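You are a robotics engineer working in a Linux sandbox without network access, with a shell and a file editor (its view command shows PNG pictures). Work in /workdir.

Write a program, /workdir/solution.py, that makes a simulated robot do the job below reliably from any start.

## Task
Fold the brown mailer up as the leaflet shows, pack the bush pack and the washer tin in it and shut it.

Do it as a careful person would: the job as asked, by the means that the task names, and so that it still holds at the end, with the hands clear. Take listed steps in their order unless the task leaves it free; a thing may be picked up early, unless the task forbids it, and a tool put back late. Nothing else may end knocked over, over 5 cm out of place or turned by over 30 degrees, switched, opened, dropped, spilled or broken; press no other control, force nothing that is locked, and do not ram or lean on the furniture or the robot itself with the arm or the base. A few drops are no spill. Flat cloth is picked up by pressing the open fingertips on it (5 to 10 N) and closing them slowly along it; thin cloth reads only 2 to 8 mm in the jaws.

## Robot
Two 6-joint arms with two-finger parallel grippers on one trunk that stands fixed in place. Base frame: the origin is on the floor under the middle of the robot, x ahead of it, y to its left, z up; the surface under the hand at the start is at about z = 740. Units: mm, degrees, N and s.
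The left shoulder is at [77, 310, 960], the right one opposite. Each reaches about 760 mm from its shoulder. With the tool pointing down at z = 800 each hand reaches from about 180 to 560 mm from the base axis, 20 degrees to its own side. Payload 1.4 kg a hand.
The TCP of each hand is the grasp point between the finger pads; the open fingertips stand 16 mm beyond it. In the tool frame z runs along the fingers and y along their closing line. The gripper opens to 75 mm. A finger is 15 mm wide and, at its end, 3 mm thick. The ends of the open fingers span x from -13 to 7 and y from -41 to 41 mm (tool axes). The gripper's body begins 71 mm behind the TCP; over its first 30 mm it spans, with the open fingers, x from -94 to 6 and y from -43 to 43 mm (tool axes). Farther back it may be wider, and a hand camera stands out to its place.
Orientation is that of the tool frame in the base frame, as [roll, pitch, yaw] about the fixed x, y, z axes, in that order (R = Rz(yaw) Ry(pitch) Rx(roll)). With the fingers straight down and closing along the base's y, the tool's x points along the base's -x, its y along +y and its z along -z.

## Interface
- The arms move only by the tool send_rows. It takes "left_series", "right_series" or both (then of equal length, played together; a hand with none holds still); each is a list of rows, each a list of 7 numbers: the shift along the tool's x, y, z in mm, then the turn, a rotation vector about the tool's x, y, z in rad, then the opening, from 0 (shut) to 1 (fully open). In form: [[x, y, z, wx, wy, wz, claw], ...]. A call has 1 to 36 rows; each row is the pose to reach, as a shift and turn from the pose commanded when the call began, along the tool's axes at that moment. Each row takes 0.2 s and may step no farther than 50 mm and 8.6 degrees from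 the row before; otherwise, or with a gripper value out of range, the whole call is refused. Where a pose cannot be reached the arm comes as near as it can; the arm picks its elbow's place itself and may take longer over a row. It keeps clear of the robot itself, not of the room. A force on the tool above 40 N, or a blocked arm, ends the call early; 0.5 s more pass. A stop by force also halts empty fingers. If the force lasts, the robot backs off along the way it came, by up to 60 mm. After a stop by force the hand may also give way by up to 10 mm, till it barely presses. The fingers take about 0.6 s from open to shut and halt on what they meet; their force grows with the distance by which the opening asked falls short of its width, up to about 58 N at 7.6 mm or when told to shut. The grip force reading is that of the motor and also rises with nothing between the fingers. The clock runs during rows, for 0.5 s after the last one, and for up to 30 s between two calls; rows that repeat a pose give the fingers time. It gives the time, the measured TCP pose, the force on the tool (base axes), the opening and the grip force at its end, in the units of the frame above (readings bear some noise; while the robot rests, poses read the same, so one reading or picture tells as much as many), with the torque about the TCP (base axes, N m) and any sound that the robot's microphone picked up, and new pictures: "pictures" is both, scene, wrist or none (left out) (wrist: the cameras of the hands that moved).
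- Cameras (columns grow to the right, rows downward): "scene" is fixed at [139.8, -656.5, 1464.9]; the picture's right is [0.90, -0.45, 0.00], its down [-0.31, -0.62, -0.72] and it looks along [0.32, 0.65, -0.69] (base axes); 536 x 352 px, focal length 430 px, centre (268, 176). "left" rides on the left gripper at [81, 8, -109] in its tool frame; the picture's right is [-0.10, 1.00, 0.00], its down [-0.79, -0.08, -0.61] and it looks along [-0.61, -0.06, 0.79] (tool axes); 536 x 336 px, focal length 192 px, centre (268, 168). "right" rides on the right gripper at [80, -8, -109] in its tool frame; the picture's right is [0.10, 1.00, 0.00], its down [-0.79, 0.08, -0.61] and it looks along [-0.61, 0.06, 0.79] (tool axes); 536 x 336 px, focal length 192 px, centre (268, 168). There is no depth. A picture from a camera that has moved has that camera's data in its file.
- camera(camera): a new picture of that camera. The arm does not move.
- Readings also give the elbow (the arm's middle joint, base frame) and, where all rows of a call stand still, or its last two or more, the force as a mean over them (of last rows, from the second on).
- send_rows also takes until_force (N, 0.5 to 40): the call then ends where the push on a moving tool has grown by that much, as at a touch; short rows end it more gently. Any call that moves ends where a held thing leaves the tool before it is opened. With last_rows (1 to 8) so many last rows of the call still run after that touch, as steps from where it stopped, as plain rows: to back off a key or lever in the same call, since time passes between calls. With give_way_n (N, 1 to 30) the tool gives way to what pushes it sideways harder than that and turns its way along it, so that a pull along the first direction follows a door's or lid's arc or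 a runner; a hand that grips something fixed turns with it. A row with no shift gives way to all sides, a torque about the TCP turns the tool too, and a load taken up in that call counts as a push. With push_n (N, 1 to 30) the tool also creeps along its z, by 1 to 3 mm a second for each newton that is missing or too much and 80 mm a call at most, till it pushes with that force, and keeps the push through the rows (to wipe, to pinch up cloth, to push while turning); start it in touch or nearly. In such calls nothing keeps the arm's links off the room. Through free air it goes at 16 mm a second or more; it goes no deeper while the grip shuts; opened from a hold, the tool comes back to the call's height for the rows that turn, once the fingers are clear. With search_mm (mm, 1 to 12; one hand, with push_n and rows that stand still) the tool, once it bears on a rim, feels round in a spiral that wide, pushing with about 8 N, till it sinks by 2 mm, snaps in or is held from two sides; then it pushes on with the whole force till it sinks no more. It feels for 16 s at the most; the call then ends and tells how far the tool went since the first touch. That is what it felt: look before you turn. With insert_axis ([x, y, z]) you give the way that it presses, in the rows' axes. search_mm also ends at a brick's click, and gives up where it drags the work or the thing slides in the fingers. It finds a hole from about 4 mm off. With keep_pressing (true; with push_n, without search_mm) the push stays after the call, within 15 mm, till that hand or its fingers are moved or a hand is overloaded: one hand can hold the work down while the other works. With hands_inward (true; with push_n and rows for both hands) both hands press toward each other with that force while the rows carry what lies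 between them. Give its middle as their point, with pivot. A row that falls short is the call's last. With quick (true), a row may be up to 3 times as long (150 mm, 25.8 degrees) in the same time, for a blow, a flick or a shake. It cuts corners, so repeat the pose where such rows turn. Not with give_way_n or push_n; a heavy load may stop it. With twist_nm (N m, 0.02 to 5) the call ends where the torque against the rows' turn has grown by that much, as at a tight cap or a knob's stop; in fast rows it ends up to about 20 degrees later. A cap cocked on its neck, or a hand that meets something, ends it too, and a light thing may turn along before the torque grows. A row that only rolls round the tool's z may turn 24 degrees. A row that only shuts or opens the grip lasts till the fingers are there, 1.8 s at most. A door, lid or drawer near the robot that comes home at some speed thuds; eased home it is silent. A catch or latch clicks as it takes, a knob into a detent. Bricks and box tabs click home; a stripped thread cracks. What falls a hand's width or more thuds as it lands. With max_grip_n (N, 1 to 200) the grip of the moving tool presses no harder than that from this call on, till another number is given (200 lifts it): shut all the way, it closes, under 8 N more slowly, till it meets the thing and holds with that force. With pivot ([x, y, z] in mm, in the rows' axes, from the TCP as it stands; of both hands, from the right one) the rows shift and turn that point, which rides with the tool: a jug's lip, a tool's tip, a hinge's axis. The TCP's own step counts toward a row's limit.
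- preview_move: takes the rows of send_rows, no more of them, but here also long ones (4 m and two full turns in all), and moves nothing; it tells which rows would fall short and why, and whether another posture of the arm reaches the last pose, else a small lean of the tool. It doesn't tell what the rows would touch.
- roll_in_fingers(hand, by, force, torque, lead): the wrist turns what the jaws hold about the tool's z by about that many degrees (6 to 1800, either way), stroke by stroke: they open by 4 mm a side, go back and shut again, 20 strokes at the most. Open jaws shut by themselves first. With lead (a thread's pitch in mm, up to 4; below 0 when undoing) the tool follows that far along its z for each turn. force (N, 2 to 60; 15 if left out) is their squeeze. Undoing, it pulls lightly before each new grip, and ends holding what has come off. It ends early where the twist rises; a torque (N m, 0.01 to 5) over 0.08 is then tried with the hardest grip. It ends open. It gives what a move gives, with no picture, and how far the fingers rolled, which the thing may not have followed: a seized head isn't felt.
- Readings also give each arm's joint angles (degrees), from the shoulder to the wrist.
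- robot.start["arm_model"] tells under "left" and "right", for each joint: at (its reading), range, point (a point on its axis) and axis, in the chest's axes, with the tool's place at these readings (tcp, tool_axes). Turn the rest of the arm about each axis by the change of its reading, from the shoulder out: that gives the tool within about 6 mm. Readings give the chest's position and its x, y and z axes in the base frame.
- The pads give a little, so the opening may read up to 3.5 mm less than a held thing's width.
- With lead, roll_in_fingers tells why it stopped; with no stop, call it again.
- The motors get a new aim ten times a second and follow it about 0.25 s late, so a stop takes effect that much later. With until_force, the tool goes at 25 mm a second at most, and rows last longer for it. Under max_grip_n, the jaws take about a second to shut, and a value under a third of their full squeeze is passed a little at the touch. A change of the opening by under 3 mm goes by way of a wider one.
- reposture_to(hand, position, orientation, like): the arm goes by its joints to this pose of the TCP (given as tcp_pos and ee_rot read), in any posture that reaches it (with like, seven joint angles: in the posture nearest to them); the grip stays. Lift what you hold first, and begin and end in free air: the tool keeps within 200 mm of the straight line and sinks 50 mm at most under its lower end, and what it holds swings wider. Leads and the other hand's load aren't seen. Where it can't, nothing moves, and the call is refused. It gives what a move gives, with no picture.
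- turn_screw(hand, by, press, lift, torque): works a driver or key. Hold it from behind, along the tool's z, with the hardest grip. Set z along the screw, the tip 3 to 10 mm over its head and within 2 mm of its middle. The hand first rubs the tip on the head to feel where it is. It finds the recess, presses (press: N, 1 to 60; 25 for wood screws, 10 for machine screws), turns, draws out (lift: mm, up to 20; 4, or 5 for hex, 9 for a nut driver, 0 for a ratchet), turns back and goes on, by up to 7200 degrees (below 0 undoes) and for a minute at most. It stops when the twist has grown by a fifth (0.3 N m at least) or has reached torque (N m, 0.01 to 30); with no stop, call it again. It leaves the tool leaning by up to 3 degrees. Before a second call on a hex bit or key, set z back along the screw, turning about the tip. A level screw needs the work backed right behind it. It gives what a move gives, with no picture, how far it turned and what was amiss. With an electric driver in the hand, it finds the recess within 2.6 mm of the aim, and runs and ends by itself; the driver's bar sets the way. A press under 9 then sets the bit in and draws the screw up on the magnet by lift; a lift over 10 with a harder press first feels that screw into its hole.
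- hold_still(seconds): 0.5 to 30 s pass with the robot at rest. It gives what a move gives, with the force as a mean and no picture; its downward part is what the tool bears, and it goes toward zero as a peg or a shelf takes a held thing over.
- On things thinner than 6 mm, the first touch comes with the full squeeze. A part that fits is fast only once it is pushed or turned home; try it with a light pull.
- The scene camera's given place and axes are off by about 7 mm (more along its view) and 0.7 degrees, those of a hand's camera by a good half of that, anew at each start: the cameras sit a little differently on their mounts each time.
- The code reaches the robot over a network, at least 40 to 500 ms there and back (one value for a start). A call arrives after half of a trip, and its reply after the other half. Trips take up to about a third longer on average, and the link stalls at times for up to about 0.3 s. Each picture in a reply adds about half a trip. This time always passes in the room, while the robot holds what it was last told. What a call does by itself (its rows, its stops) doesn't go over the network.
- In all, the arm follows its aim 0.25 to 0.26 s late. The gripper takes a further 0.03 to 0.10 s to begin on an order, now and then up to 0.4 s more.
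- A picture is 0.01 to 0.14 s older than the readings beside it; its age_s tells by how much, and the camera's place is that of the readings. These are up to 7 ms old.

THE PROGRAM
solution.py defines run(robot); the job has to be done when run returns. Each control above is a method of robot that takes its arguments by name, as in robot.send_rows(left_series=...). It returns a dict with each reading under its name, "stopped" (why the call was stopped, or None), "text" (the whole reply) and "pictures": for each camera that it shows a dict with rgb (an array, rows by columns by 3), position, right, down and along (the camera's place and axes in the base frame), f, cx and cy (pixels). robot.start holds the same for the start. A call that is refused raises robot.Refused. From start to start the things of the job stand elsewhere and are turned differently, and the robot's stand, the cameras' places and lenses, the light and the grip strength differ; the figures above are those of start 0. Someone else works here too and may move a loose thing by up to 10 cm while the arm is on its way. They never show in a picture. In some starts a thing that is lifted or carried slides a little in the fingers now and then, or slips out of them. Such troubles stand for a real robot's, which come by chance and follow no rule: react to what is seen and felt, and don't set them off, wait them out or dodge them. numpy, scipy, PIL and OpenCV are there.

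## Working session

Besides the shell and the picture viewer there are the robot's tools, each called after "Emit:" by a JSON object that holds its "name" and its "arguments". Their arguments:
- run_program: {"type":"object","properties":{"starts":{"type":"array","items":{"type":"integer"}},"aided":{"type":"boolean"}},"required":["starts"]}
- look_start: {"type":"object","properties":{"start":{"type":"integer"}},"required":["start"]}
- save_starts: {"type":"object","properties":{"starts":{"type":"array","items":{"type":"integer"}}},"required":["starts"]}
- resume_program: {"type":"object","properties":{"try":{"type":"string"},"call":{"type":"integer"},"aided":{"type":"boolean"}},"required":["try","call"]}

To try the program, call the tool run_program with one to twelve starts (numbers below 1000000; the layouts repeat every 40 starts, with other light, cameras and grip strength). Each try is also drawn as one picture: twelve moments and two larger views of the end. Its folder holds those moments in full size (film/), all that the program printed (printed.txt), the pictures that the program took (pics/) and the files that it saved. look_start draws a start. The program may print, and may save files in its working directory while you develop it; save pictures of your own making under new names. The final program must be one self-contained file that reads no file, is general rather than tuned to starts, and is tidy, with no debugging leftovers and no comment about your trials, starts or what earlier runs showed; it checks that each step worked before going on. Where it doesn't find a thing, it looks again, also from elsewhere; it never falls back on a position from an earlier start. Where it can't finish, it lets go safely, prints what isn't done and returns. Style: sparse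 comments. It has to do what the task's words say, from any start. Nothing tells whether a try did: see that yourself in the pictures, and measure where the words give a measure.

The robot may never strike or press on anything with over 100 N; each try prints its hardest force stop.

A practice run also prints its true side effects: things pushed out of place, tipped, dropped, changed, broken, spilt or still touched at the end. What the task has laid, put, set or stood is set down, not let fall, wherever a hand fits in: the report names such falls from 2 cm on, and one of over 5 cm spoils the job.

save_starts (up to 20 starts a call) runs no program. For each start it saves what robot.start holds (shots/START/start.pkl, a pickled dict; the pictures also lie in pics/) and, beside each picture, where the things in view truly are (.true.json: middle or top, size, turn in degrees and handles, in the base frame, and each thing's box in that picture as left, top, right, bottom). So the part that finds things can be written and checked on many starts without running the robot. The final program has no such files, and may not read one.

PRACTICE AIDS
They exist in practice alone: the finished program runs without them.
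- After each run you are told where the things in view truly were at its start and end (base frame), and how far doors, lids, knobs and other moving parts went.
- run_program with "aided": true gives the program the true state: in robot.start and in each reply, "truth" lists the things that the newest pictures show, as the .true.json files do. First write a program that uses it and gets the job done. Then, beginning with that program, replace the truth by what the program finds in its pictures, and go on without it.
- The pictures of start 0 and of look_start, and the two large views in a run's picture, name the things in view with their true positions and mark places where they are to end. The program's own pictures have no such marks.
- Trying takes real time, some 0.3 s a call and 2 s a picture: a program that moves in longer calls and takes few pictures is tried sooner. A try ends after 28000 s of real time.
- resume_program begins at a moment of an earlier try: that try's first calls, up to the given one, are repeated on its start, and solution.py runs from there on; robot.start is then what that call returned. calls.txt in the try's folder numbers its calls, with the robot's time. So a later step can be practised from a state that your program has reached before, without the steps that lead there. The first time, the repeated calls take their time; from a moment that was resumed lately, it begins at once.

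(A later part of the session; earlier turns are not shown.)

Emit:
{"name": "run_program", "arguments": {"starts": [0], "aided": true}}

```text
start 0: the program ran to its end; ended at 11 s after 10 calls; force stops 0; side effects: none; picture: runs/003_start0/film.png
truly, at the start (base frame, mm): brown mailer middle [353.0, -37.0, 741.0], turned -116.0 degrees; bush pack middle [569.0, 317.0, 750.0], turned 159.0 degrees; brown mailer inside top [356.0, -39.0, 743.0], turned -116.0 degrees; washer tin middle [455.0, -371.0, 749.0], turned -141.0 degrees; sealing sleeve middle [373.0, 510.0, 749.0], turned -90.0 degrees; blanking slide middle [441.0, 615.0, 799.0], turned -90.0 degrees; sealing sleeve middle [369.0, 570.0, 749.0], turned -90.0 degrees; test nipple middle [442.0, 530.0, 766.0], turned -90.0 degrees; sealing sleeve middle [373.0, 630.0, 749.0], turned -90.0 degrees; blanking slide middle [489.0, 615.0, 799.0], turned -90.0 degrees; test nipple middle [490.0, 530.0, 766.0], turned -90.0 degrees; nipple holder middle [490.0, 530.0, 750.0], turned -90.0 degrees; brown mailer right outer wall middle [299.0, -145.0, 741.0], turned to -0.0 degrees (shut 90.0, open 0.0); brown mailer right wall top middle [284.0, -178.0, 741.0], turned to 0.0 degrees (shut 90.0, open 0.0); brown mailer right back ear middle [381.0, -172.0, 741.0], turned to 0.0 degrees (shut 90.0, open 0.0); brown mailer right inner wall middle [268.0, -209.0, 741.0], turned to 0.0 degrees (shut 90.0, open 0.0)
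truly, at the end (base frame, mm): brown mailer middle [353.0, -37.0, 741.0], turned -116.0 degrees; bush pack middle [569.0, 317.0, 750.0], turned 159.0 degrees; brown mailer inside top [356.0, -39.0, 743.0], turned -116.0 degrees; washer tin middle [455.0, -371.0, 749.0], turned -141.0 degrees; brown mailer right inner wall middle [268.0, -209.0, 741.0], turned to 0.0 degrees (shut 90.0, open 0.0); brown mailer right wall top middle [284.0, -178.0, 741.0], turned to 0.0 degrees (shut 90.0, open 0.0); brown mailer right outer wall middle [299.0, -145.0, 741.0], turned to -0.0 degrees (shut 90.0, open 0.0); brown mailer right back ear middle [381.0, -172.0, 741.0], turned to 0.0 degrees (shut 90.0, open 0.0); brown mailer right front ear middle [228.0, -97.0, 741.0], turned to -0.0 degrees (shut 90.0, open 0.0); sealing sleeve middle [373.0, 510.0, 749.0], turned -90.0 degrees; blanking slide middle [441.0, 615.0, 799.0], turned -90.0 degrees; test nipple middle [442.0, 530.0, 766.0], turned -90.0 degrees; sealing sleeve middle [369.0, 570.0, 749.0], turned -90.0 degrees; brown mailer right lid wing middle [462.0, -203.0, 741.0], turned to 0.0 degrees (shut 90.0, open 0.0); sealing sleeve middle [373.0, 630.0, 749.0], turned -90.0 degrees; blanking slide middle [489.0, 615.0, 799.0], turned -90.0 degrees
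truly, parts that move: brown mailer right outer wall turns from 90 (shut) to 0 (open) degrees: -0 at the start, -0 to -0 on the way, -0 at the end; brown mailer right wall top turns from 90 (shut) to 0 (open) degrees: 0 at the start, 0 to 0 on the way, 0 at the end; brown mailer right back ear turns from 90 (shut) to 0 (open) degrees: 0 at the start, 0 to 0 on the way, 0 at the end; brown mailer right inner wall turns from 90 (shut) to 0 (open) degrees: 0 at the start, 0 to 0 on the way, 0 at the end; brown mailer lid turns from 90 (shut) to 0 (open) degrees: -0 at the start, -0 to -0 on the way, -0 at the end; brown mailer back wall turns from 90 (shut) to 0 (open) degrees: -0 at the start, -0 to -0 on the way, -0 at the end; brown mailer right lid wing turns from 90 (shut) to 0 (open) degrees: 0 at the start, 0 to 0 on the way, 0 at the end; brown mailer left lid wing turns from 90 (shut) to 0 (open) degrees: 0 at the start, 0 to 0 on the way, 0 at the end
]], "moves": "turns", "axis": [-0.9, 0.44, 0.0], "pivot": [282.0, -181.0, 741.0], "now": 0.0, "shut_open": [90.0, 0.0]}, {"name": "brown mailer right wall top", "centre": [284.0, -178.0, 741.0], "moves": "turns", "axis": [-0.9, 0.44, 0.0], "pivot": [285.0, -174.0, 741.0], "now": 0.0, "shut_open": [90.0, 0.0]}, {"name": "brown mailer right outer wall", "centre": [299.0, -145.0, 741.0], "moves": "turns", "axis": [-0.9, 0.44, 0.0], "pivot": [314.0, -116.0, 741.0], "now": -0.0, "shut_open": [90.0, 0.0]}, {"name": "brown mailer right back ear", "centre": [381.0, -172.0, 741.0], "handles": [[370.0, -187.0, 741.0]], "moves": "turns", "axis": [-0.9, 0.44, 0.0], "pivot": [394.0, -151.0, 741.0], "now": 0.0, "shut_open": [90.0, 0.0]}, {"name": "brown mailer right front ear", "centre": [228.0, -97.0, 741.0], "handles": [[224.0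, -115.0, 741.0]], "moves": "turns", "axis": [-0.9, 0.44, 0.0], "pivot": [237.0, -75.0, 741.0], "now": -0.0, "shut_open": [90.0, 0.0]}, {"name": "sealing sleeve", "centre": [373.0, 510.0, 749.0], "size": [28.0, 28.0, 19.0], "yaw": -90.0, "tilt": 0, "foot_top_z": [740.0, 758.0]}, {"name": "blanking slide", "centre": [441.0, 615.0, 799.0], "size": [44.0, 13.0, 106.0], "yaw": -90.0, "tilt": 0, "foot_top_z": [746.0, 852.0]}, {"name": "test nipple", "centre": [442.0, 530.0, 766.0], "size": [22.0, 22.0, 37.0], "yaw": -90.0, "tilt": 0, "foot_top_z": [748.0, 785.0]}, {"name": "sealing sleeve", "centre": [369.0, 570.0, 749.0], "size": [28.0, 28.0, 19.0], "yaw": -90.0, "tilt": 0, "foot_top_z": [740.0, 758.0]}, {"name": "brown mailer right lid wing", "centre": [462.0, -203.0, 741.0], "handles": [[461.0, -229.0, 741.0]], "moves": "turns", "axis": [-0.9, 0.44, 0.0], "pivot": [471.0, -181.0, 741.0], "now": 0.0, "shut_open": [90.0, 0.0]}, {"name": "sealing sleeve", "centre": [373.0, 630.0, 749.0], "size": [28.0, 28.0, 19.0], "yaw": -90.0, "tilt": 0, "foot_top_z": [740.0, 758.0]}, {"name": "blanking slide", "centre": [489.0, 615.0, 799.0], "size": [44.0, 13.0, 106.0], "yaw": -90.0, "tilt": 0, "foot_top_z": [746.0, 852.0]}]
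dict_keys(['stopped', 'text', 'time_s', 'left_tcp_pos', 'left_ee_rot', 'left_wrist_force', 'left_mean force', 'left_wrist_torque', 'left_opening', 'left_grip_force', 'left_joint angles', 'left_elbow', 'right_tcp_pos', 'right_ee_rot', 'right_wrist_force', 'right_mean force', 'right_wrist_torque', 'right_opening', 'right_grip_force', 'right_joint angles', 'right_elbow', 'chest position', 'chest axes', 'truth', 'pictures']) 16
13.648817539215088
```

```bash
cd /workdir; ls -R runs/003_start0; cut -c1-900 runs/003_start0/printed.txt; cat runs/003_start0/calls.txt | cut -c1-300; python3 -c "
from PIL import Image
import glob, numpy as np
fs=sorted(glob.glob('runs/003_start0/pics/*right.png'))
print(fs)
ims=[np.array(Image.open(f).convert('RGB').resize((804,504),Image.LANCZOS)) for f in fs]
while len(ims)<8: ims.append(ims[0]*0)
Image.fromarray(np.vstack([np.hstack(ims[i:i+2]) for i in range(0,8,2)])).save('v/a.png')
"
```

```text
runs/003_start0:
calls.txt
film
film.png
pics
printed.txt
solution.py

runs/003_start0/film:
00_0s.png
01_0s.png
02_2s.png
03_2s.png
04_3s.png
05_3s.png
06_5s.png
07_5s.png
08_10s.png
09_10s.png
10_11s.png
11_11s.png

runs/003_start0/pics:
000_left.json
000_left.png
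000_right.json
000_right.png
000_scene.json
000_scene.png
003_right.json
003_right.png
003_scene.json
003_scene.png
004_right.json
004_right.png
004_scene.json
004_scene.png
005_right.json
005_right.png
006_right.json
006_right.png
006_scene.json
006_scene.png
007_right.json
007_right.png
008_right.json
008_right.png
009_right.json
009_right.png
009_scene.json
009_scene.png
['Refused', 'start']
{'stopped': None, 'text': 'every row is in reach', 'every row is in reach': '', 'truth': [{'name': 'brown mailer', 'centre': [353.0, -37.0, 741.0], 'size': [176.0, 108.0, 3.0], 'yaw': -116.0, 'tilt': 0, 'foot_top_z': [740.0, 743.0]}, {'name': 'bush pack', 'centre': [569.0, 317.0, 750.0], 'size': [74.0, 50.0, 20.0], 'yaw': 159.0, 'tilt': 0, 'foot_top_z': [740.0, 760.0]}, {'name': 'brown mailer inside', 'top': [356.0, -39.0, 743.0], 'size': [132.0, 81.0], 'yaw': -116.0}, {'name': 'washer tin', 'centre': [455.0, -371.0, 749.0], 'size': [52.0, 52.0, 18.0], 'yaw': -141.0, 'tilt': 0, 'foot_top_z': [740.0, 758.0]}, {'name': 'sealing sleeve', 'centre': [373.0, 510.0, 749.0], 'size': [28.0, 28.0, 19.0], 'yaw': -90.0, 'tilt': 0, 'foot_top_z': [740.0, 758.0]}, {'name': 'blanking slide', 'centre': [441.0, 615.0, 799.0], 'size': [44.0, 13.0, 106.0], 'yaw': -90.0, 'tilt': 0, 'foot_top_z': [746.0, 852.
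{'stopped': None, 'text': 'right hand would fall short: row 1 (row 1: joint 4 at its end (1 is at the shoulder); short by 418.0 mm and 0.0 degrees; no clear posture reaches the last pose from here)', 'right hand would fall short': 'row 1 (row 1: joint 4 at its end (1 is at the shoulder); short by 418.0 mm and 0.0 degrees; no clear posture reaches the last pose from here)', 'truth': [{'name': 'brown mailer', 'centre': [353.0, -37.0, 741.0], 'size': [176.0, 108.0, 3.0], 'yaw': -116.0, 'tilt': 0, 'foot_top_z': [740.0, 743.0]}, {'name': 'bush pack', 'centre': [569.0, 317.0, 750.0], 'size': [74.0, 50.0, 20.0], 'yaw': 159.0, 'tilt': 0, 'foot_top_z': [740.0, 760.0]}, {'name': 'brown mailer inside', 'top': [356.0, -39.0, 743.0], 'size': [132.0, 81.0], 'yaw': -116.0}, {'name': 'washer tin', 'centre': [455.0, -371.0, 749.0], 'size': [52.0, 52.0, 18.0], 'yaw': -141.0, 'tilt': 0, 'foot_top_z': [740.
right cmd [560. -80. 950.] err [-90.9 -15.4  17.9] rerr [ 2.3  0.4 -0.1] F [-6.9, -2.9, -4.7] q [25.0, 47.6, 0.0, 39.2, 83.6, 92.1, 25.1] op 74.9 t 1.9 None
time_s: 1.9
left_tcp_pos: [344.6, 502.7, 950.1]
left_ee_rot: [179.4, 0.0, -179.6]
left_wrist_force: [0.0, -0.1, 0.6]
left_wrist_torque: [0.0, -0.02, 0.01]
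left_opening: 74.9
left_grip_force: 0.0
left_joint angles: [-31.5, 25.3, 0.0, 80.3, 74.1, 90.5, -31.1]
left_elbow: [172.9, 368.9, 1199.0]
right_tcp_pos: [469.1, -95.4, 967.9]
right_ee_rot: [177.7, 9.6, 179.5]
right_wrist_force: [-6.9, -2.9, -4.7]
right_wrist_torque: [0.25, -0.44, -0.01]
right_opening: 74.9
right_grip_force: 0.0
right_joint angles: [25.0, 47.6, 0.0, 39.2, 83.6, 92.1, 25.1]
right_elbow: [254.9, -209.1, 1138.1]
right hand out of reach, approached as far as the arm can: row 6 (row 6: joint 4 at its end (1 is at the shoulder); short by 21.0 mm and 1.0 degrees)
right joints allow a turn about the tool's z of: [90.0, -10.0]
chest position: [-0.1, 0.1, 960.1]
chest axes: [[1.0, 0.0, 0.0], [0.0, 1.0, 0.0], [0.0, 0.0, 1.0]]
dict_keys(['stopped', 'text', 'time_s', 'left_tcp_pos', 'left_ee_rot', 'left_wrist_force', 'left_wrist_torque', 'left_opening', 'left_grip_force', 'left_joint angles', 'left_elbow', 'right_tcp_pos', 'right_ee_rot', 'right_wrist_force', 'right_wrist_torque', 'right_opening', 'right_grip_force', 'right_joint angles', 'right_elbow', 'right hand out of reach, approached as far as the arm can', "right joints allow a turn about the tool's z of", 'chest position', 'chest axes', 'truth', 'pictures'])
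right cmd [620. -20. 900.] err [-140.6  -67.4   61.6] rerr [ 2.8 -0.8  0.1] F [-8.1, -4.1, -5.4] q [25.3, 50.2, 0.0, 35.9, 82.9, 92.0, 25.2] op 74.9 t 2.8 None
right cmd [ 620.  -20. 1000.] err [-153.9  -75.1   60.4] rerr [ 0.7  3.7 -0. ] F [3.3, 2.8, 1.8] q [30.6, 22.0, 0.0, 63.8, 61.7, 107.1, 25.9] op 74.9 t 4.2 None
right cmd [ 680.  -20. 1000.] err [-152.8  -77.4   57.1] rerr [ 0.6  3.  -0.3] F [-5.5, -1.9, -4.2] q [26.6, 37.4, 0.0, 41.0, 67.5, 105.3, 22.3] op 74.9 t 5.2 None
right cmd [ 500.  -70. 1000.] err [-102.4  -63.6   62.7] rerr [ 1.3 -5.3  0.3] F [3.9, 2.0, 2.4] q [25.8, 23.4, 0.0, 56.0, 86.2, 95.5, 25.0] op 74.9 t 7.2 None
right cmd [420. -70. 900.] err [-101.9  -65.4   56.1] rerr [ 0.3 -3.8  0.2] F [4.9, 1.9, 1.1] q [29.4, 12.7, 0.0, 95.3, 68.5, 91.6, 29.2] op 74.9 t 8.8 None
right cmd [ 380. -140.  820.] err [-96.8 -62.9  53.6] rerr [ 0.1 -3.7 -0.3] F [0.7, 1.6, 0.0] q [20.7, 4.6, 0.0, 124.3, 47.6, 91.2, 21.0] op 0.0 t 10.2 None
[{"name": "brown mailer", "centre": [353.0, -37.0, 741.0], "size": [176.0, 108.0, 3.0], "yaw": -116.0, "tilt": 0, "foot_top_z": [740.0, 743.0]}, {"name": "bush pack", "centre": [569.0, 317.0, 750.0], "size": [74.0, 50.0, 20.0], "yaw": 159.0, "tilt": 0, "foot_top_z": [740.0, 760.0]}, {"name": "brown mailer inside", "top": [356.0, -39.0, 743.0], "size": [132.0, 81.0], "yaw": -116.0}, {"name": "washer tin", "centre": [455.0, -371.0, 749.0], "size": [52.0, 52.0, 18.0], "yaw": -141.0, "tilt": 0, "foot_top_z": [740.0, 758.0]}, {"name": "brown mailer right inner wall", "centre": [268.0, -209.0, 741.0], "handles": [[257.0, -231.0, 741.0]], "moves": "turns", "axis": [-0.9, 0.44, 0.0], "pivot": [282.0, -181.0, 741.0], "now": 0.0, "shut_open": [90.0, 0.0]}, {"name": "brown mailer right wall top", "centre": [284.0, -178.0, 741.0], "moves": "turns",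 "axis": [-0.9, 0.44, 0.0], "pivot": [285.0, -174.0,
dict_keys(['stopped', 'text', 'time_s', 'left_tcp_pos', 'left_ee_rot', 'left_wrist_force', 'left_mean force', 'left_wrist_torque', 'left_opening', 'left_grip_force', 'left_joint angles', 'left_elbow', 'right_tcp_pos', 'right_ee_rot', 'right_wrist_force', 'right_mean force', 'right_wrist_torque', 'right_opening', 'right_grip_force', 'right_joint angles', 'right_elbow', 'chest position', 'chest axes', 'truth', 'pictures']) 16
13.648817539215088
1 0.1 s preview_move
2 0.1 s preview_move
3 1.9 s send_rows
4 2.8 s send_rows
5 4.2 s send_rows
6 5.2 s send_rows
7 7.2 s send_rows
8 8.8 s send_rows
9 10.2 s send_rows
10 11.3 s hold_still
['runs/003_start0/pics/000_right.png', 'runs/003_start0/pics/003_right.png', 'runs/003_start0/pics/004_right.png', 'runs/003_start0/pics/005_right.png', 'runs/003_start0/pics/006_right.png', 'runs/003_start0/pics/007_right.png', 'runs/003_start0/pics/008_right.png', 'runs/003_start0/pics/009_right.png']
```

View /workdir/v/a.png

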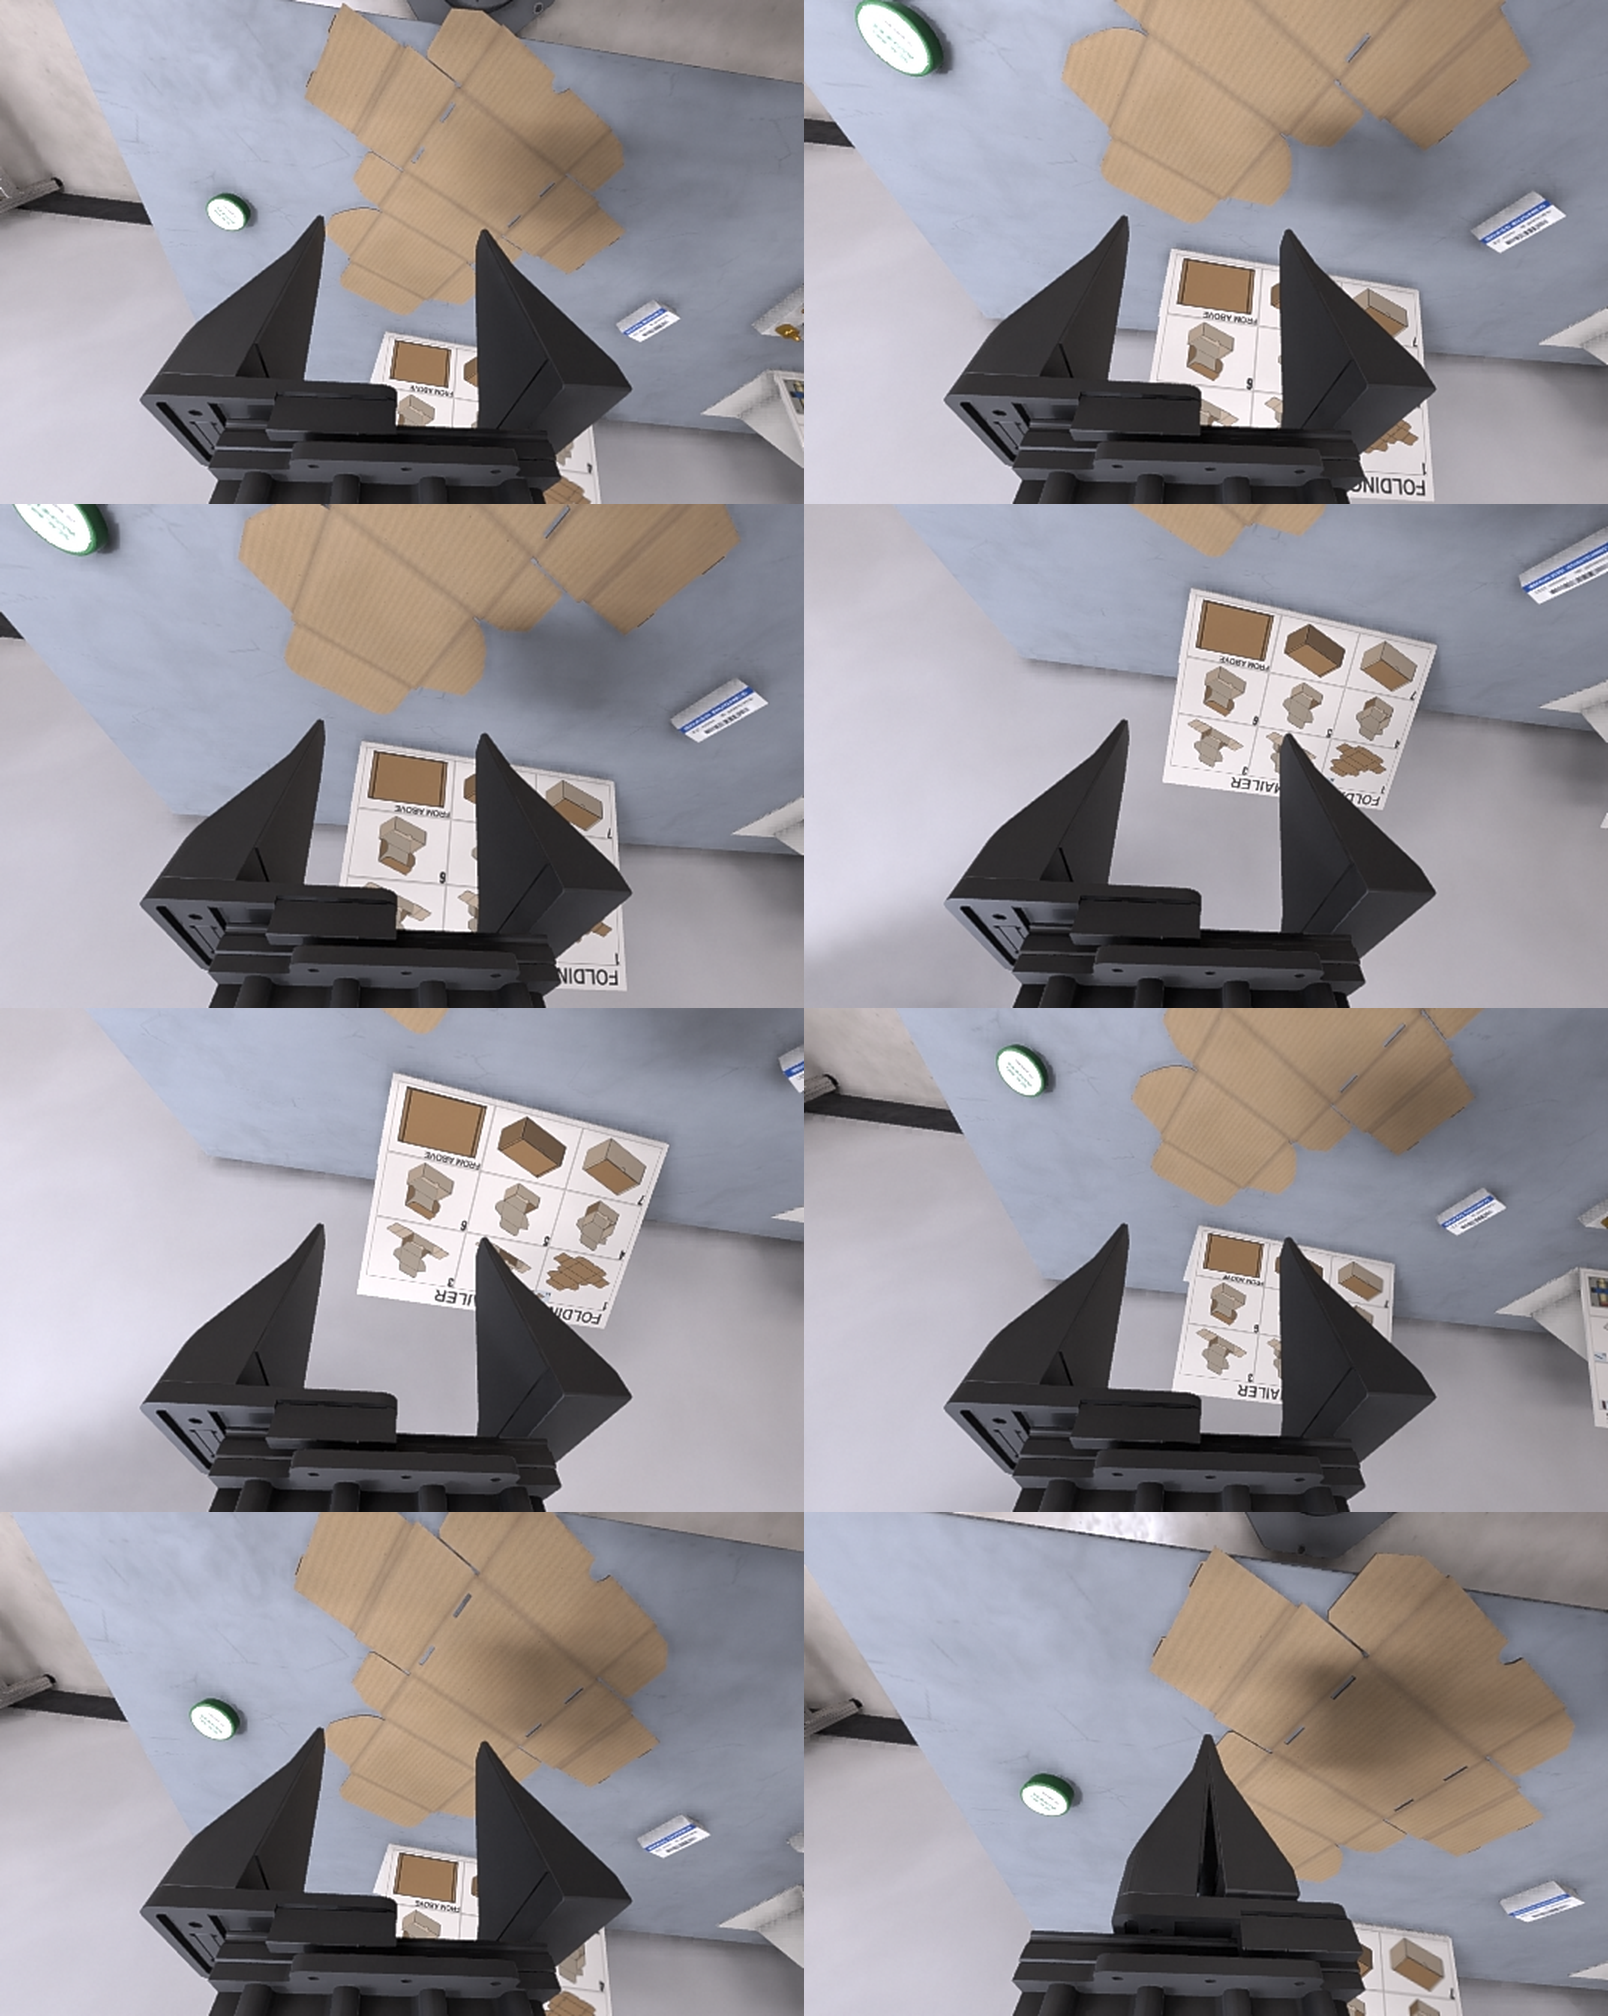

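View /workdir/runs/003_start0/film.png

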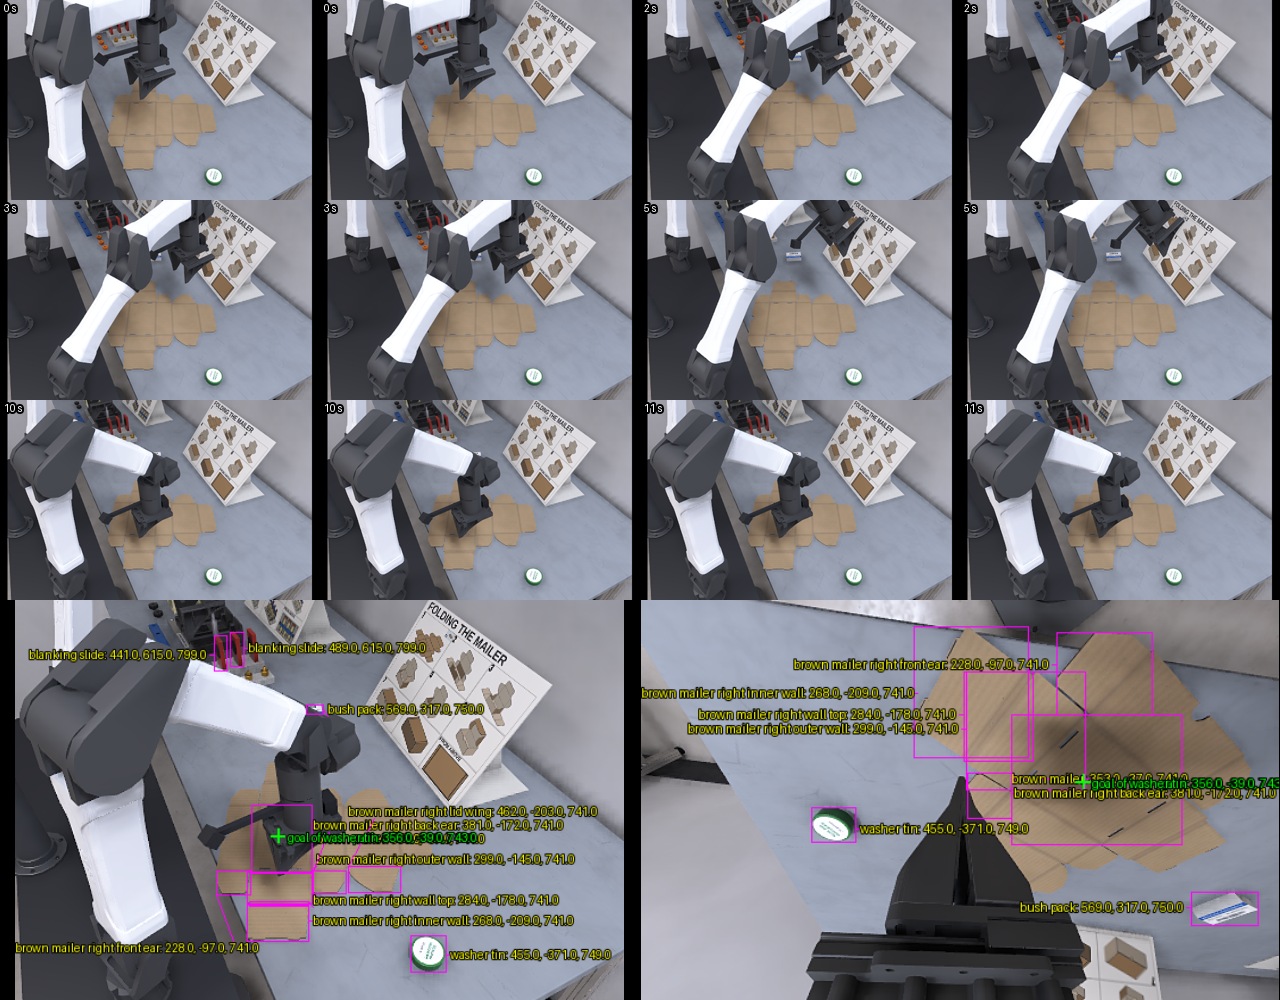

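```bash
cd /workdir; cat > src/kin.py <<'EOF'
import numpy as np
import cv2
from scipy import ndimage
from scipy.optimize import least_squares
from scipy.spatial.transform import Rotation

X, Y, Z = np.eye(3)
DOWN = np.diag([-1.0, 1.0, -1.0])
HANDS = ('left', 'right')
SIDE = {'left': 1.0, 'right': -1.0}


def vec(*a):
    return np.array(a, float)


def unit(v):
    return np.asarray(v, float) / np.linalg.norm(v)


def expm(w):
    return cv2.Rodrigues(np.asarray(w, float))[0]


def logm(R):
    return Rotation.from_matrix(R).as_rotvec()


def rot(axis, deg):
    return expm(unit(axis) * np.radians(deg))


def frame(R=None, p=(0, 0, 0)):
    T = np.eye(4)
    if R is not None:
        T[:3, :3] = R
    T[:3, 3] = p
    return T


def inv(T):
    return frame(T[:3, :3].T, -T[:3, :3].T @ T[:3, 3])


def apply(T, p):
    return np.asarray(p, float) @ T[:3, :3].T + T[:3, 3]


def about(point, axis, deg):
    R = rot(axis, deg)
    return frame(R, np.asarray(point, float) - R @ point)


def wrap(deg):
    return (deg + 180.0) % 360.0 - 180.0


JOINT_LO = vec(-148, -88, 2, -88, 2, -118)
JOINT_HI = vec(173, 118, 175, 88, 178, 118)
JOINT_ZERO = vec(0, 0, 90, 90, 90, 0)
JOINT_AT = vec((60, 0, 960), (80, 0, 960), (80, 0, 1224), (325, 0, 1284), (325, 0, 1210), (325, 0, 1210))
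TCP_AT = vec(281, 0, 1043.7)


def chain(hand, q):
    """Tool frame, joint axes and joint points for the joint angles q."""
    s = SIDE[hand]
    T, axes, points = frame(p=(0, 300 * s, 0)), [], []
    for p, a, d in zip(JOINT_AT, (-s * Z, Y, Y, Y, s * X, s * Z), q - JOINT_ZERO):
        axes.append(T[:3, :3] @ a)
        points.append(apply(T, p))
        T = T @ about(p, a, d)
    return T @ frame(DOWN, TCP_AT), np.array(axes), np.array(points)


def joints_for(hand, T):
    """Joint angles for the tool frame T, and the least margin to a limit (degrees)."""
    s = SIDE[hand]
    x, z = T[:3, 0], T[:3, 2]
    w = T[:3, 3] - 166.3 * z - 44 * x - vec(60, 300 * s, 960)
    yaw = np.arctan2(w[1], w[0])
    out, across = vec(np.cos(yaw), np.sin(yaw), 0), vec(-np.sin(yaw), np.cos(yaw), 0)
    pitch = np.arctan2(-z @ out, -z[2])
    side = np.arcsin(np.clip(z @ across, -1, 1))
    r, h = w @ out - 20 + 74 * np.sin(pitch), w[2] + 74 * np.cos(pitch)
    d, fore = np.hypot(r, h), np.hypot(245, 60)
    over = max(0.0, d - 264 - fore + 0.01)
    d -= over
    q2 = np.arctan2(r, h) - np.arccos(np.clip((264 ** 2 + d * d - fore ** 2) / (2 * 264 * d), -1, 1))
    q3 = np.arccos(np.clip((d * d - 264 ** 2 - fore ** 2) / (2 * 264 * fore), -1, 1)) + np.arctan2(60, 245)
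    x0 = expm(across * pitch) @ -out
    roll = np.arctan2(np.cross(x0, x) @ z, x0 @ x)
    q = np.degrees([-s * yaw, q2, q3, pitch + np.pi - q2 - q3, np.pi / 2 + s * side, -s * roll])
    return q, min((q - JOINT_LO).min(), (JOINT_HI - q).min(), (q[2] - 24) / 2) - over
EOF
cat > t.py <<'EOF'
import sys; sys.path.insert(0,'src')
from kin import *
import pickle, json
from PIL import Image
np.set_printoptions(precision=2,suppress=True)
for s in (0,7):
  d=pickle.load(open(f'shots/{s}/start.pkl','rb'))
  for h in HANDS:
    q=np.delete(d[h+'_joint angles'],2)
    T=chain(h,q)[0]
    print(T[:3,3],d[h+'_tcp_pos'],Rotation.from_matrix(T[:3,:3]).as_euler('xyz',degrees=True),d[h+'_ee_rot'],q,joints_for(h,T))
for h in HANDS:
    q=vec(30.6, 22.0, 63.8, 31.7, 137.1, 85.9); print(joints_for(h,chain(h,q)[0]))
def rect(p,M,sc=2.5):
    xs=np.arange(-250,250,1/sc); ys=np.arange(310,-150,-1/sc)
    g=np.stack([*np.meshgrid(xs,ys),np.zeros((len(ys),len(xs)))],-1)
    w=apply(M,g)-p['position']
    z=w@p['along']
    return cv2.remap(p['rgb'],(p['cx']-.5+p['f']*(w@p['right'])/z).astype('f4'),(p['cy']-.5+p['f']*(w@p['down'])/z).astype('f4'),cv2.INTER_CUBIC)
acc=[];ref=None
for s in (26,3,4,6,9,11,20,28,16,0,12):
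  d=pickle.load(open(f'shots/{s}/start.pkl','rb'))
  m=json.load(open(f'shots/{s}/pics/000_scene.true.json'))['things'][0]
  im=rect(d['pictures']['scene'],frame(rot(Z,m['yaw']),[*m['centre'][:2],743])).astype('f4')
  f=cv2.GaussianBlur(np.log(im[...,0]+10)-np.log(im[...,2]+10),(0,0),3)
  if ref is None:
      ref=f; mask=cv2.dilate((f>.2).astype('u1'),np.ones((61,61)))
  W=np.eye(3,dtype='f4')
  for b in (51,15,3):
      _,W=cv2.findTransformECC(ref,f,W,cv2.MOTION_HOMOGRAPHY,(3,30,1e-5),mask,b)
  acc.append(cv2.warpPerspective(im,W,im.shape[1::-1],flags=cv2.WARP_INVERSE_MAP|cv2.INTER_CUBIC))
a=np.mean(acc,0)
np.save('v/avg.npy',a)
Image.fromarray(np.clip((a-100)*2+40,0,255).astype('u1')).save('v/a.png')
EOF
python3 t.py
```

```text
[344.52 502.71 950.29] [344.5, 502.7, 950.0] [ 179.42   -0.   -179.6 ] [179.4, 0.0, -179.6] [-31.5  25.3  80.3  74.1  90.5 -31.1] (array([-31.5,  25.3,  80.3,  74.1,  90.5, -31.1]), np.float64(13.899999999999949))
[ 306.34 -133.62  996.32] [306.2, -133.7, 996.6] [ 179.54    0.2  -179.7 ] [179.5, 0.2, -179.7] [29.7 13.5 85.7 80.4 89.7 29.4] (array([29.7, 13.5, 85.7, 80.4, 89.7, 29.4]), np.float64(7.6000000000000085))
[275.82 445.53 975.83] [275.6, 445.4, 975.9] [ 179.51   -0.15 -179.8 ] [179.5, -0.1, -179.7] [-29.    5.5  99.8  74.6  90.5 -28.8] (array([-29. ,   5.5,  99.8,  74.6,  90.5, -28.8]), np.float64(13.400000000000034))
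[ 245.75 -478.81 1014.85] [245.7, -478.7, 1015.0] [-179.5   -0.   179.7] [-179.5, 0.0, 179.7] [-37.7   4.3  92.2  83.2  90.4 -37.4] (array([-37.7,   4.3,  92.2,  83.2,  90.4, -37.4]), np.float64(4.800000000000011))
(array([ 30.6,  22. ,  63.8,  31.7, 137.1,  85.9]), np.float64(19.900000000000013))
(array([ 30.6,  22. ,  63.8,  31.7, 137.1,  85.9]), np.float64(19.900000000000013))
```

View /workdir/v/a.png

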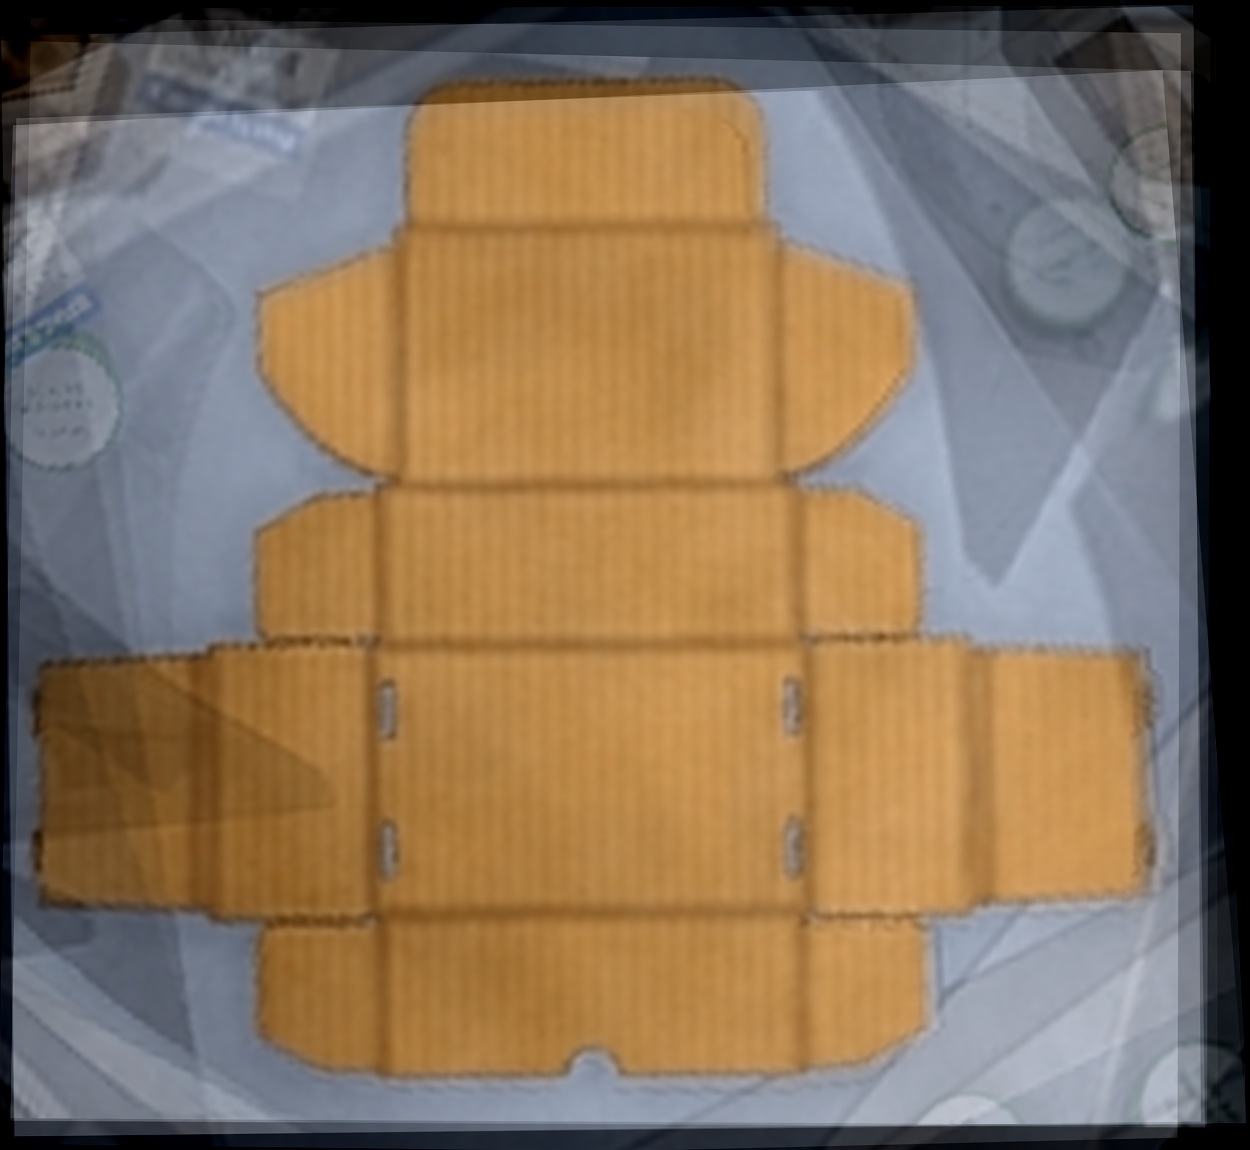

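```bash
cd /workdir; cat > exp/base1.py <<'EOF'
import pickle, json, time
np.set_printoptions(precision=1, suppress=True, linewidth=200)
def rpy(a): return Rotation.from_euler('xyz', a, degrees=True).as_matrix()
LOG=[]
class Bot:
    def __init__(s, robot):
        s.r = robot; s.last = robot.start; s.n=0
        s.T = {h: s.read(h) for h in HANDS}
        s.g = {h: min(1, s.last[h + '_opening'] / 74.9) for h in HANDS}
        s.log()
    def read(s,h): return frame(rpy(s.last[h + '_ee_rot']), s.last[h + '_tcp_pos'])
    def log(s):
        LOG.append(dict(s.last, n=s.n, cmd={h:s.T[h].copy() for h in HANDS}, g=dict(s.g))); s.n+=1
    def save(s): pickle.dump(LOG,open('log.pkl','wb'))
    def show(s,h):
        print(s.n-1, h, 'cmd', s.T[h][:3,3], 'err', (s.read(h) - s.T[h])[:3,3], 'rerr', np.degrees(logm(s.read(h)[:3,:3] @ s.T[h][:3,:3].T)), 'F', s.last[h + '_wrist_force'], 'dq', np.delete(s.last[h + '_joint angles'],2)-joints_for(h,s.T[h])[0], 'op', s.last[h + '_opening'], 't', s.last['time_s'], s.last['stopped'] or '', [l for l in s.last['text'].split('\n') if not l.startswith(('left_','right_','chest','time'))] or '')
    def repo(s,h,T):
        s.last=s.r.reposture_to(hand=h,position=T[:3,3].tolist(),orientation=Rotation.from_matrix(T[:3,:3]).as_euler('xyz',degrees=True).tolist())
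        s.T[h]=T; s.log(); s.show(h)
    def play(s,path,**kw):
        n=len(next(iter(path.values())))
        for h in path:
            m=min(joints_for(h,T)[1] for T,g in path[h])
            if m<1: print('MARGIN',h,m,[joints_for(h,T)[0] for T,g in path[h]][-1])
        for i in range(0, n, 36):
            a = {}
            for h in path:
                a[h + '_series'] = [[*map(float,(inv(s.T[h])@T)[:3,3]), *map(float, logm((inv(s.T[h])@T)[:3,:3])), float(g)] for T, g in path[h][i:i + 36]]
                s.T[h], s.g[h] = path[h][i:i + 36][-1]
            s.last = s.r.send_rows(**a, **(kw if i+36>=n else {k:v for k,v in kw.items() if k!='pictures'})); s.log()
        for h in path: s.show(h)
        return s.last
    def go(s, tg, v=30, w=8, **kw):
        n = 1
        for h, (T, g) in tg.items():
            D=inv(s.T[h])@T
            n = max(n, int(np.ceil(np.linalg.norm(D[:3,3]) / v)), int(np.ceil(np.degrees(np.linalg.norm(logm(D[:3,:3]))) / w)))
        path={}
        for h,(T,g) in tg.items():
            D=inv(s.T[h])@T
            path[h]=[(s.T[h]@frame(expm(logm(D[:3,:3])*k/n),D[:3,3]*k/n),g) for k in range(1,n+1)]
        return s.play(path,**kw)
    def goq(s,h,T,g=None,**kw):
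        g=s.g[h] if g is None else g
        q0,q1=joints_for(h,s.T[h])[0],joints_for(h,T)[0]
        n=1
        while True:
            Ts=[chain(h,q0+(q1-q0)*k/n)[0] for k in range(n+1)]
            if all(np.linalg.norm((a-b)[:3,3])<35 and np.linalg.norm(logm(a[:3,:3].T@b[:3,:3]))<.14 for a,b in zip(Ts,Ts[1:])): break
            n+=1
        return s.play({h:[(T,g) for T in Ts[1:]]},**kw)
    def cam(s,c):
        r=s.r.camera(camera=c); s.last=dict(s.last,**r); s.log(); return r
PARK={h:chain(h,vec(-40,5,100,75,90,-20))[0] for h in HANDS}
EOF
cat > exp/e2.py <<'EOF'
def run(robot):
    b = Bot(robot)
    rng=np.random.default_rng(0)
    m=robot.start['truth'][0]; c=vec(*m['centre'])
    for h in HANDS: b.repo(h,PARK[h])
    b.cam('scene')
    if abs(c[0]-364)<1:
        for T in (frame(rot(Z,20)@rot(Y,-25)@DOWN,(610,90,905)),frame(rot(Z,-20)@rot(Y,-50)@DOWN,(700,130,930)),frame(rot(Z,-20)@rot(Y,-60)@DOWN,(735,130,1000))):
            print(joints_for('left',T))
            if joints_for('left',T)[1]>1: b.goq('left',T,1,pictures='both')
        b.goq('left',PARK['left'])
    for h in HANDS:
        k=0
        while k<24:
            R=rot(Z,rng.uniform(-100,100)-SIDE[h]*30)@DOWN
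            R=expm(np.radians(vec(*rng.uniform(-40,40,2),0)))@R
            T=frame(R,c+vec(rng.uniform(-80,150),rng.uniform(-200,200),rng.uniform(80,170)))
            cam=apply(T,(80,0,-109)); al=R@vec(-.4,0,.9)
            hit=cam+al*(743-cam[2])/al[2]
            if joints_for(h,T)[1]<6 or al[2]>-.5 or np.linalg.norm((hit-c-vec(50,0,0))[:2])>120 or cam[0]<220 or cam[2]<830 or apply(T,(-44,0,-200))[0]<260: continue
            q0,q1=joints_for(h,b.T[h])[0],joints_for(h,T)[0]
            if min(chain(h,q0+(q1-q0)*f)[0][2,3] for f in np.linspace(0,1,12))<800: continue
            b.goq(h,T,[1,0,.5][k%3],pictures='wrist'); k+=1
        b.goq(h,PARK[h],1)
    b.save()
EOF
cat src/kin.py exp/base1.py exp/e2.py > solution.py
```

```text
(no output)
```

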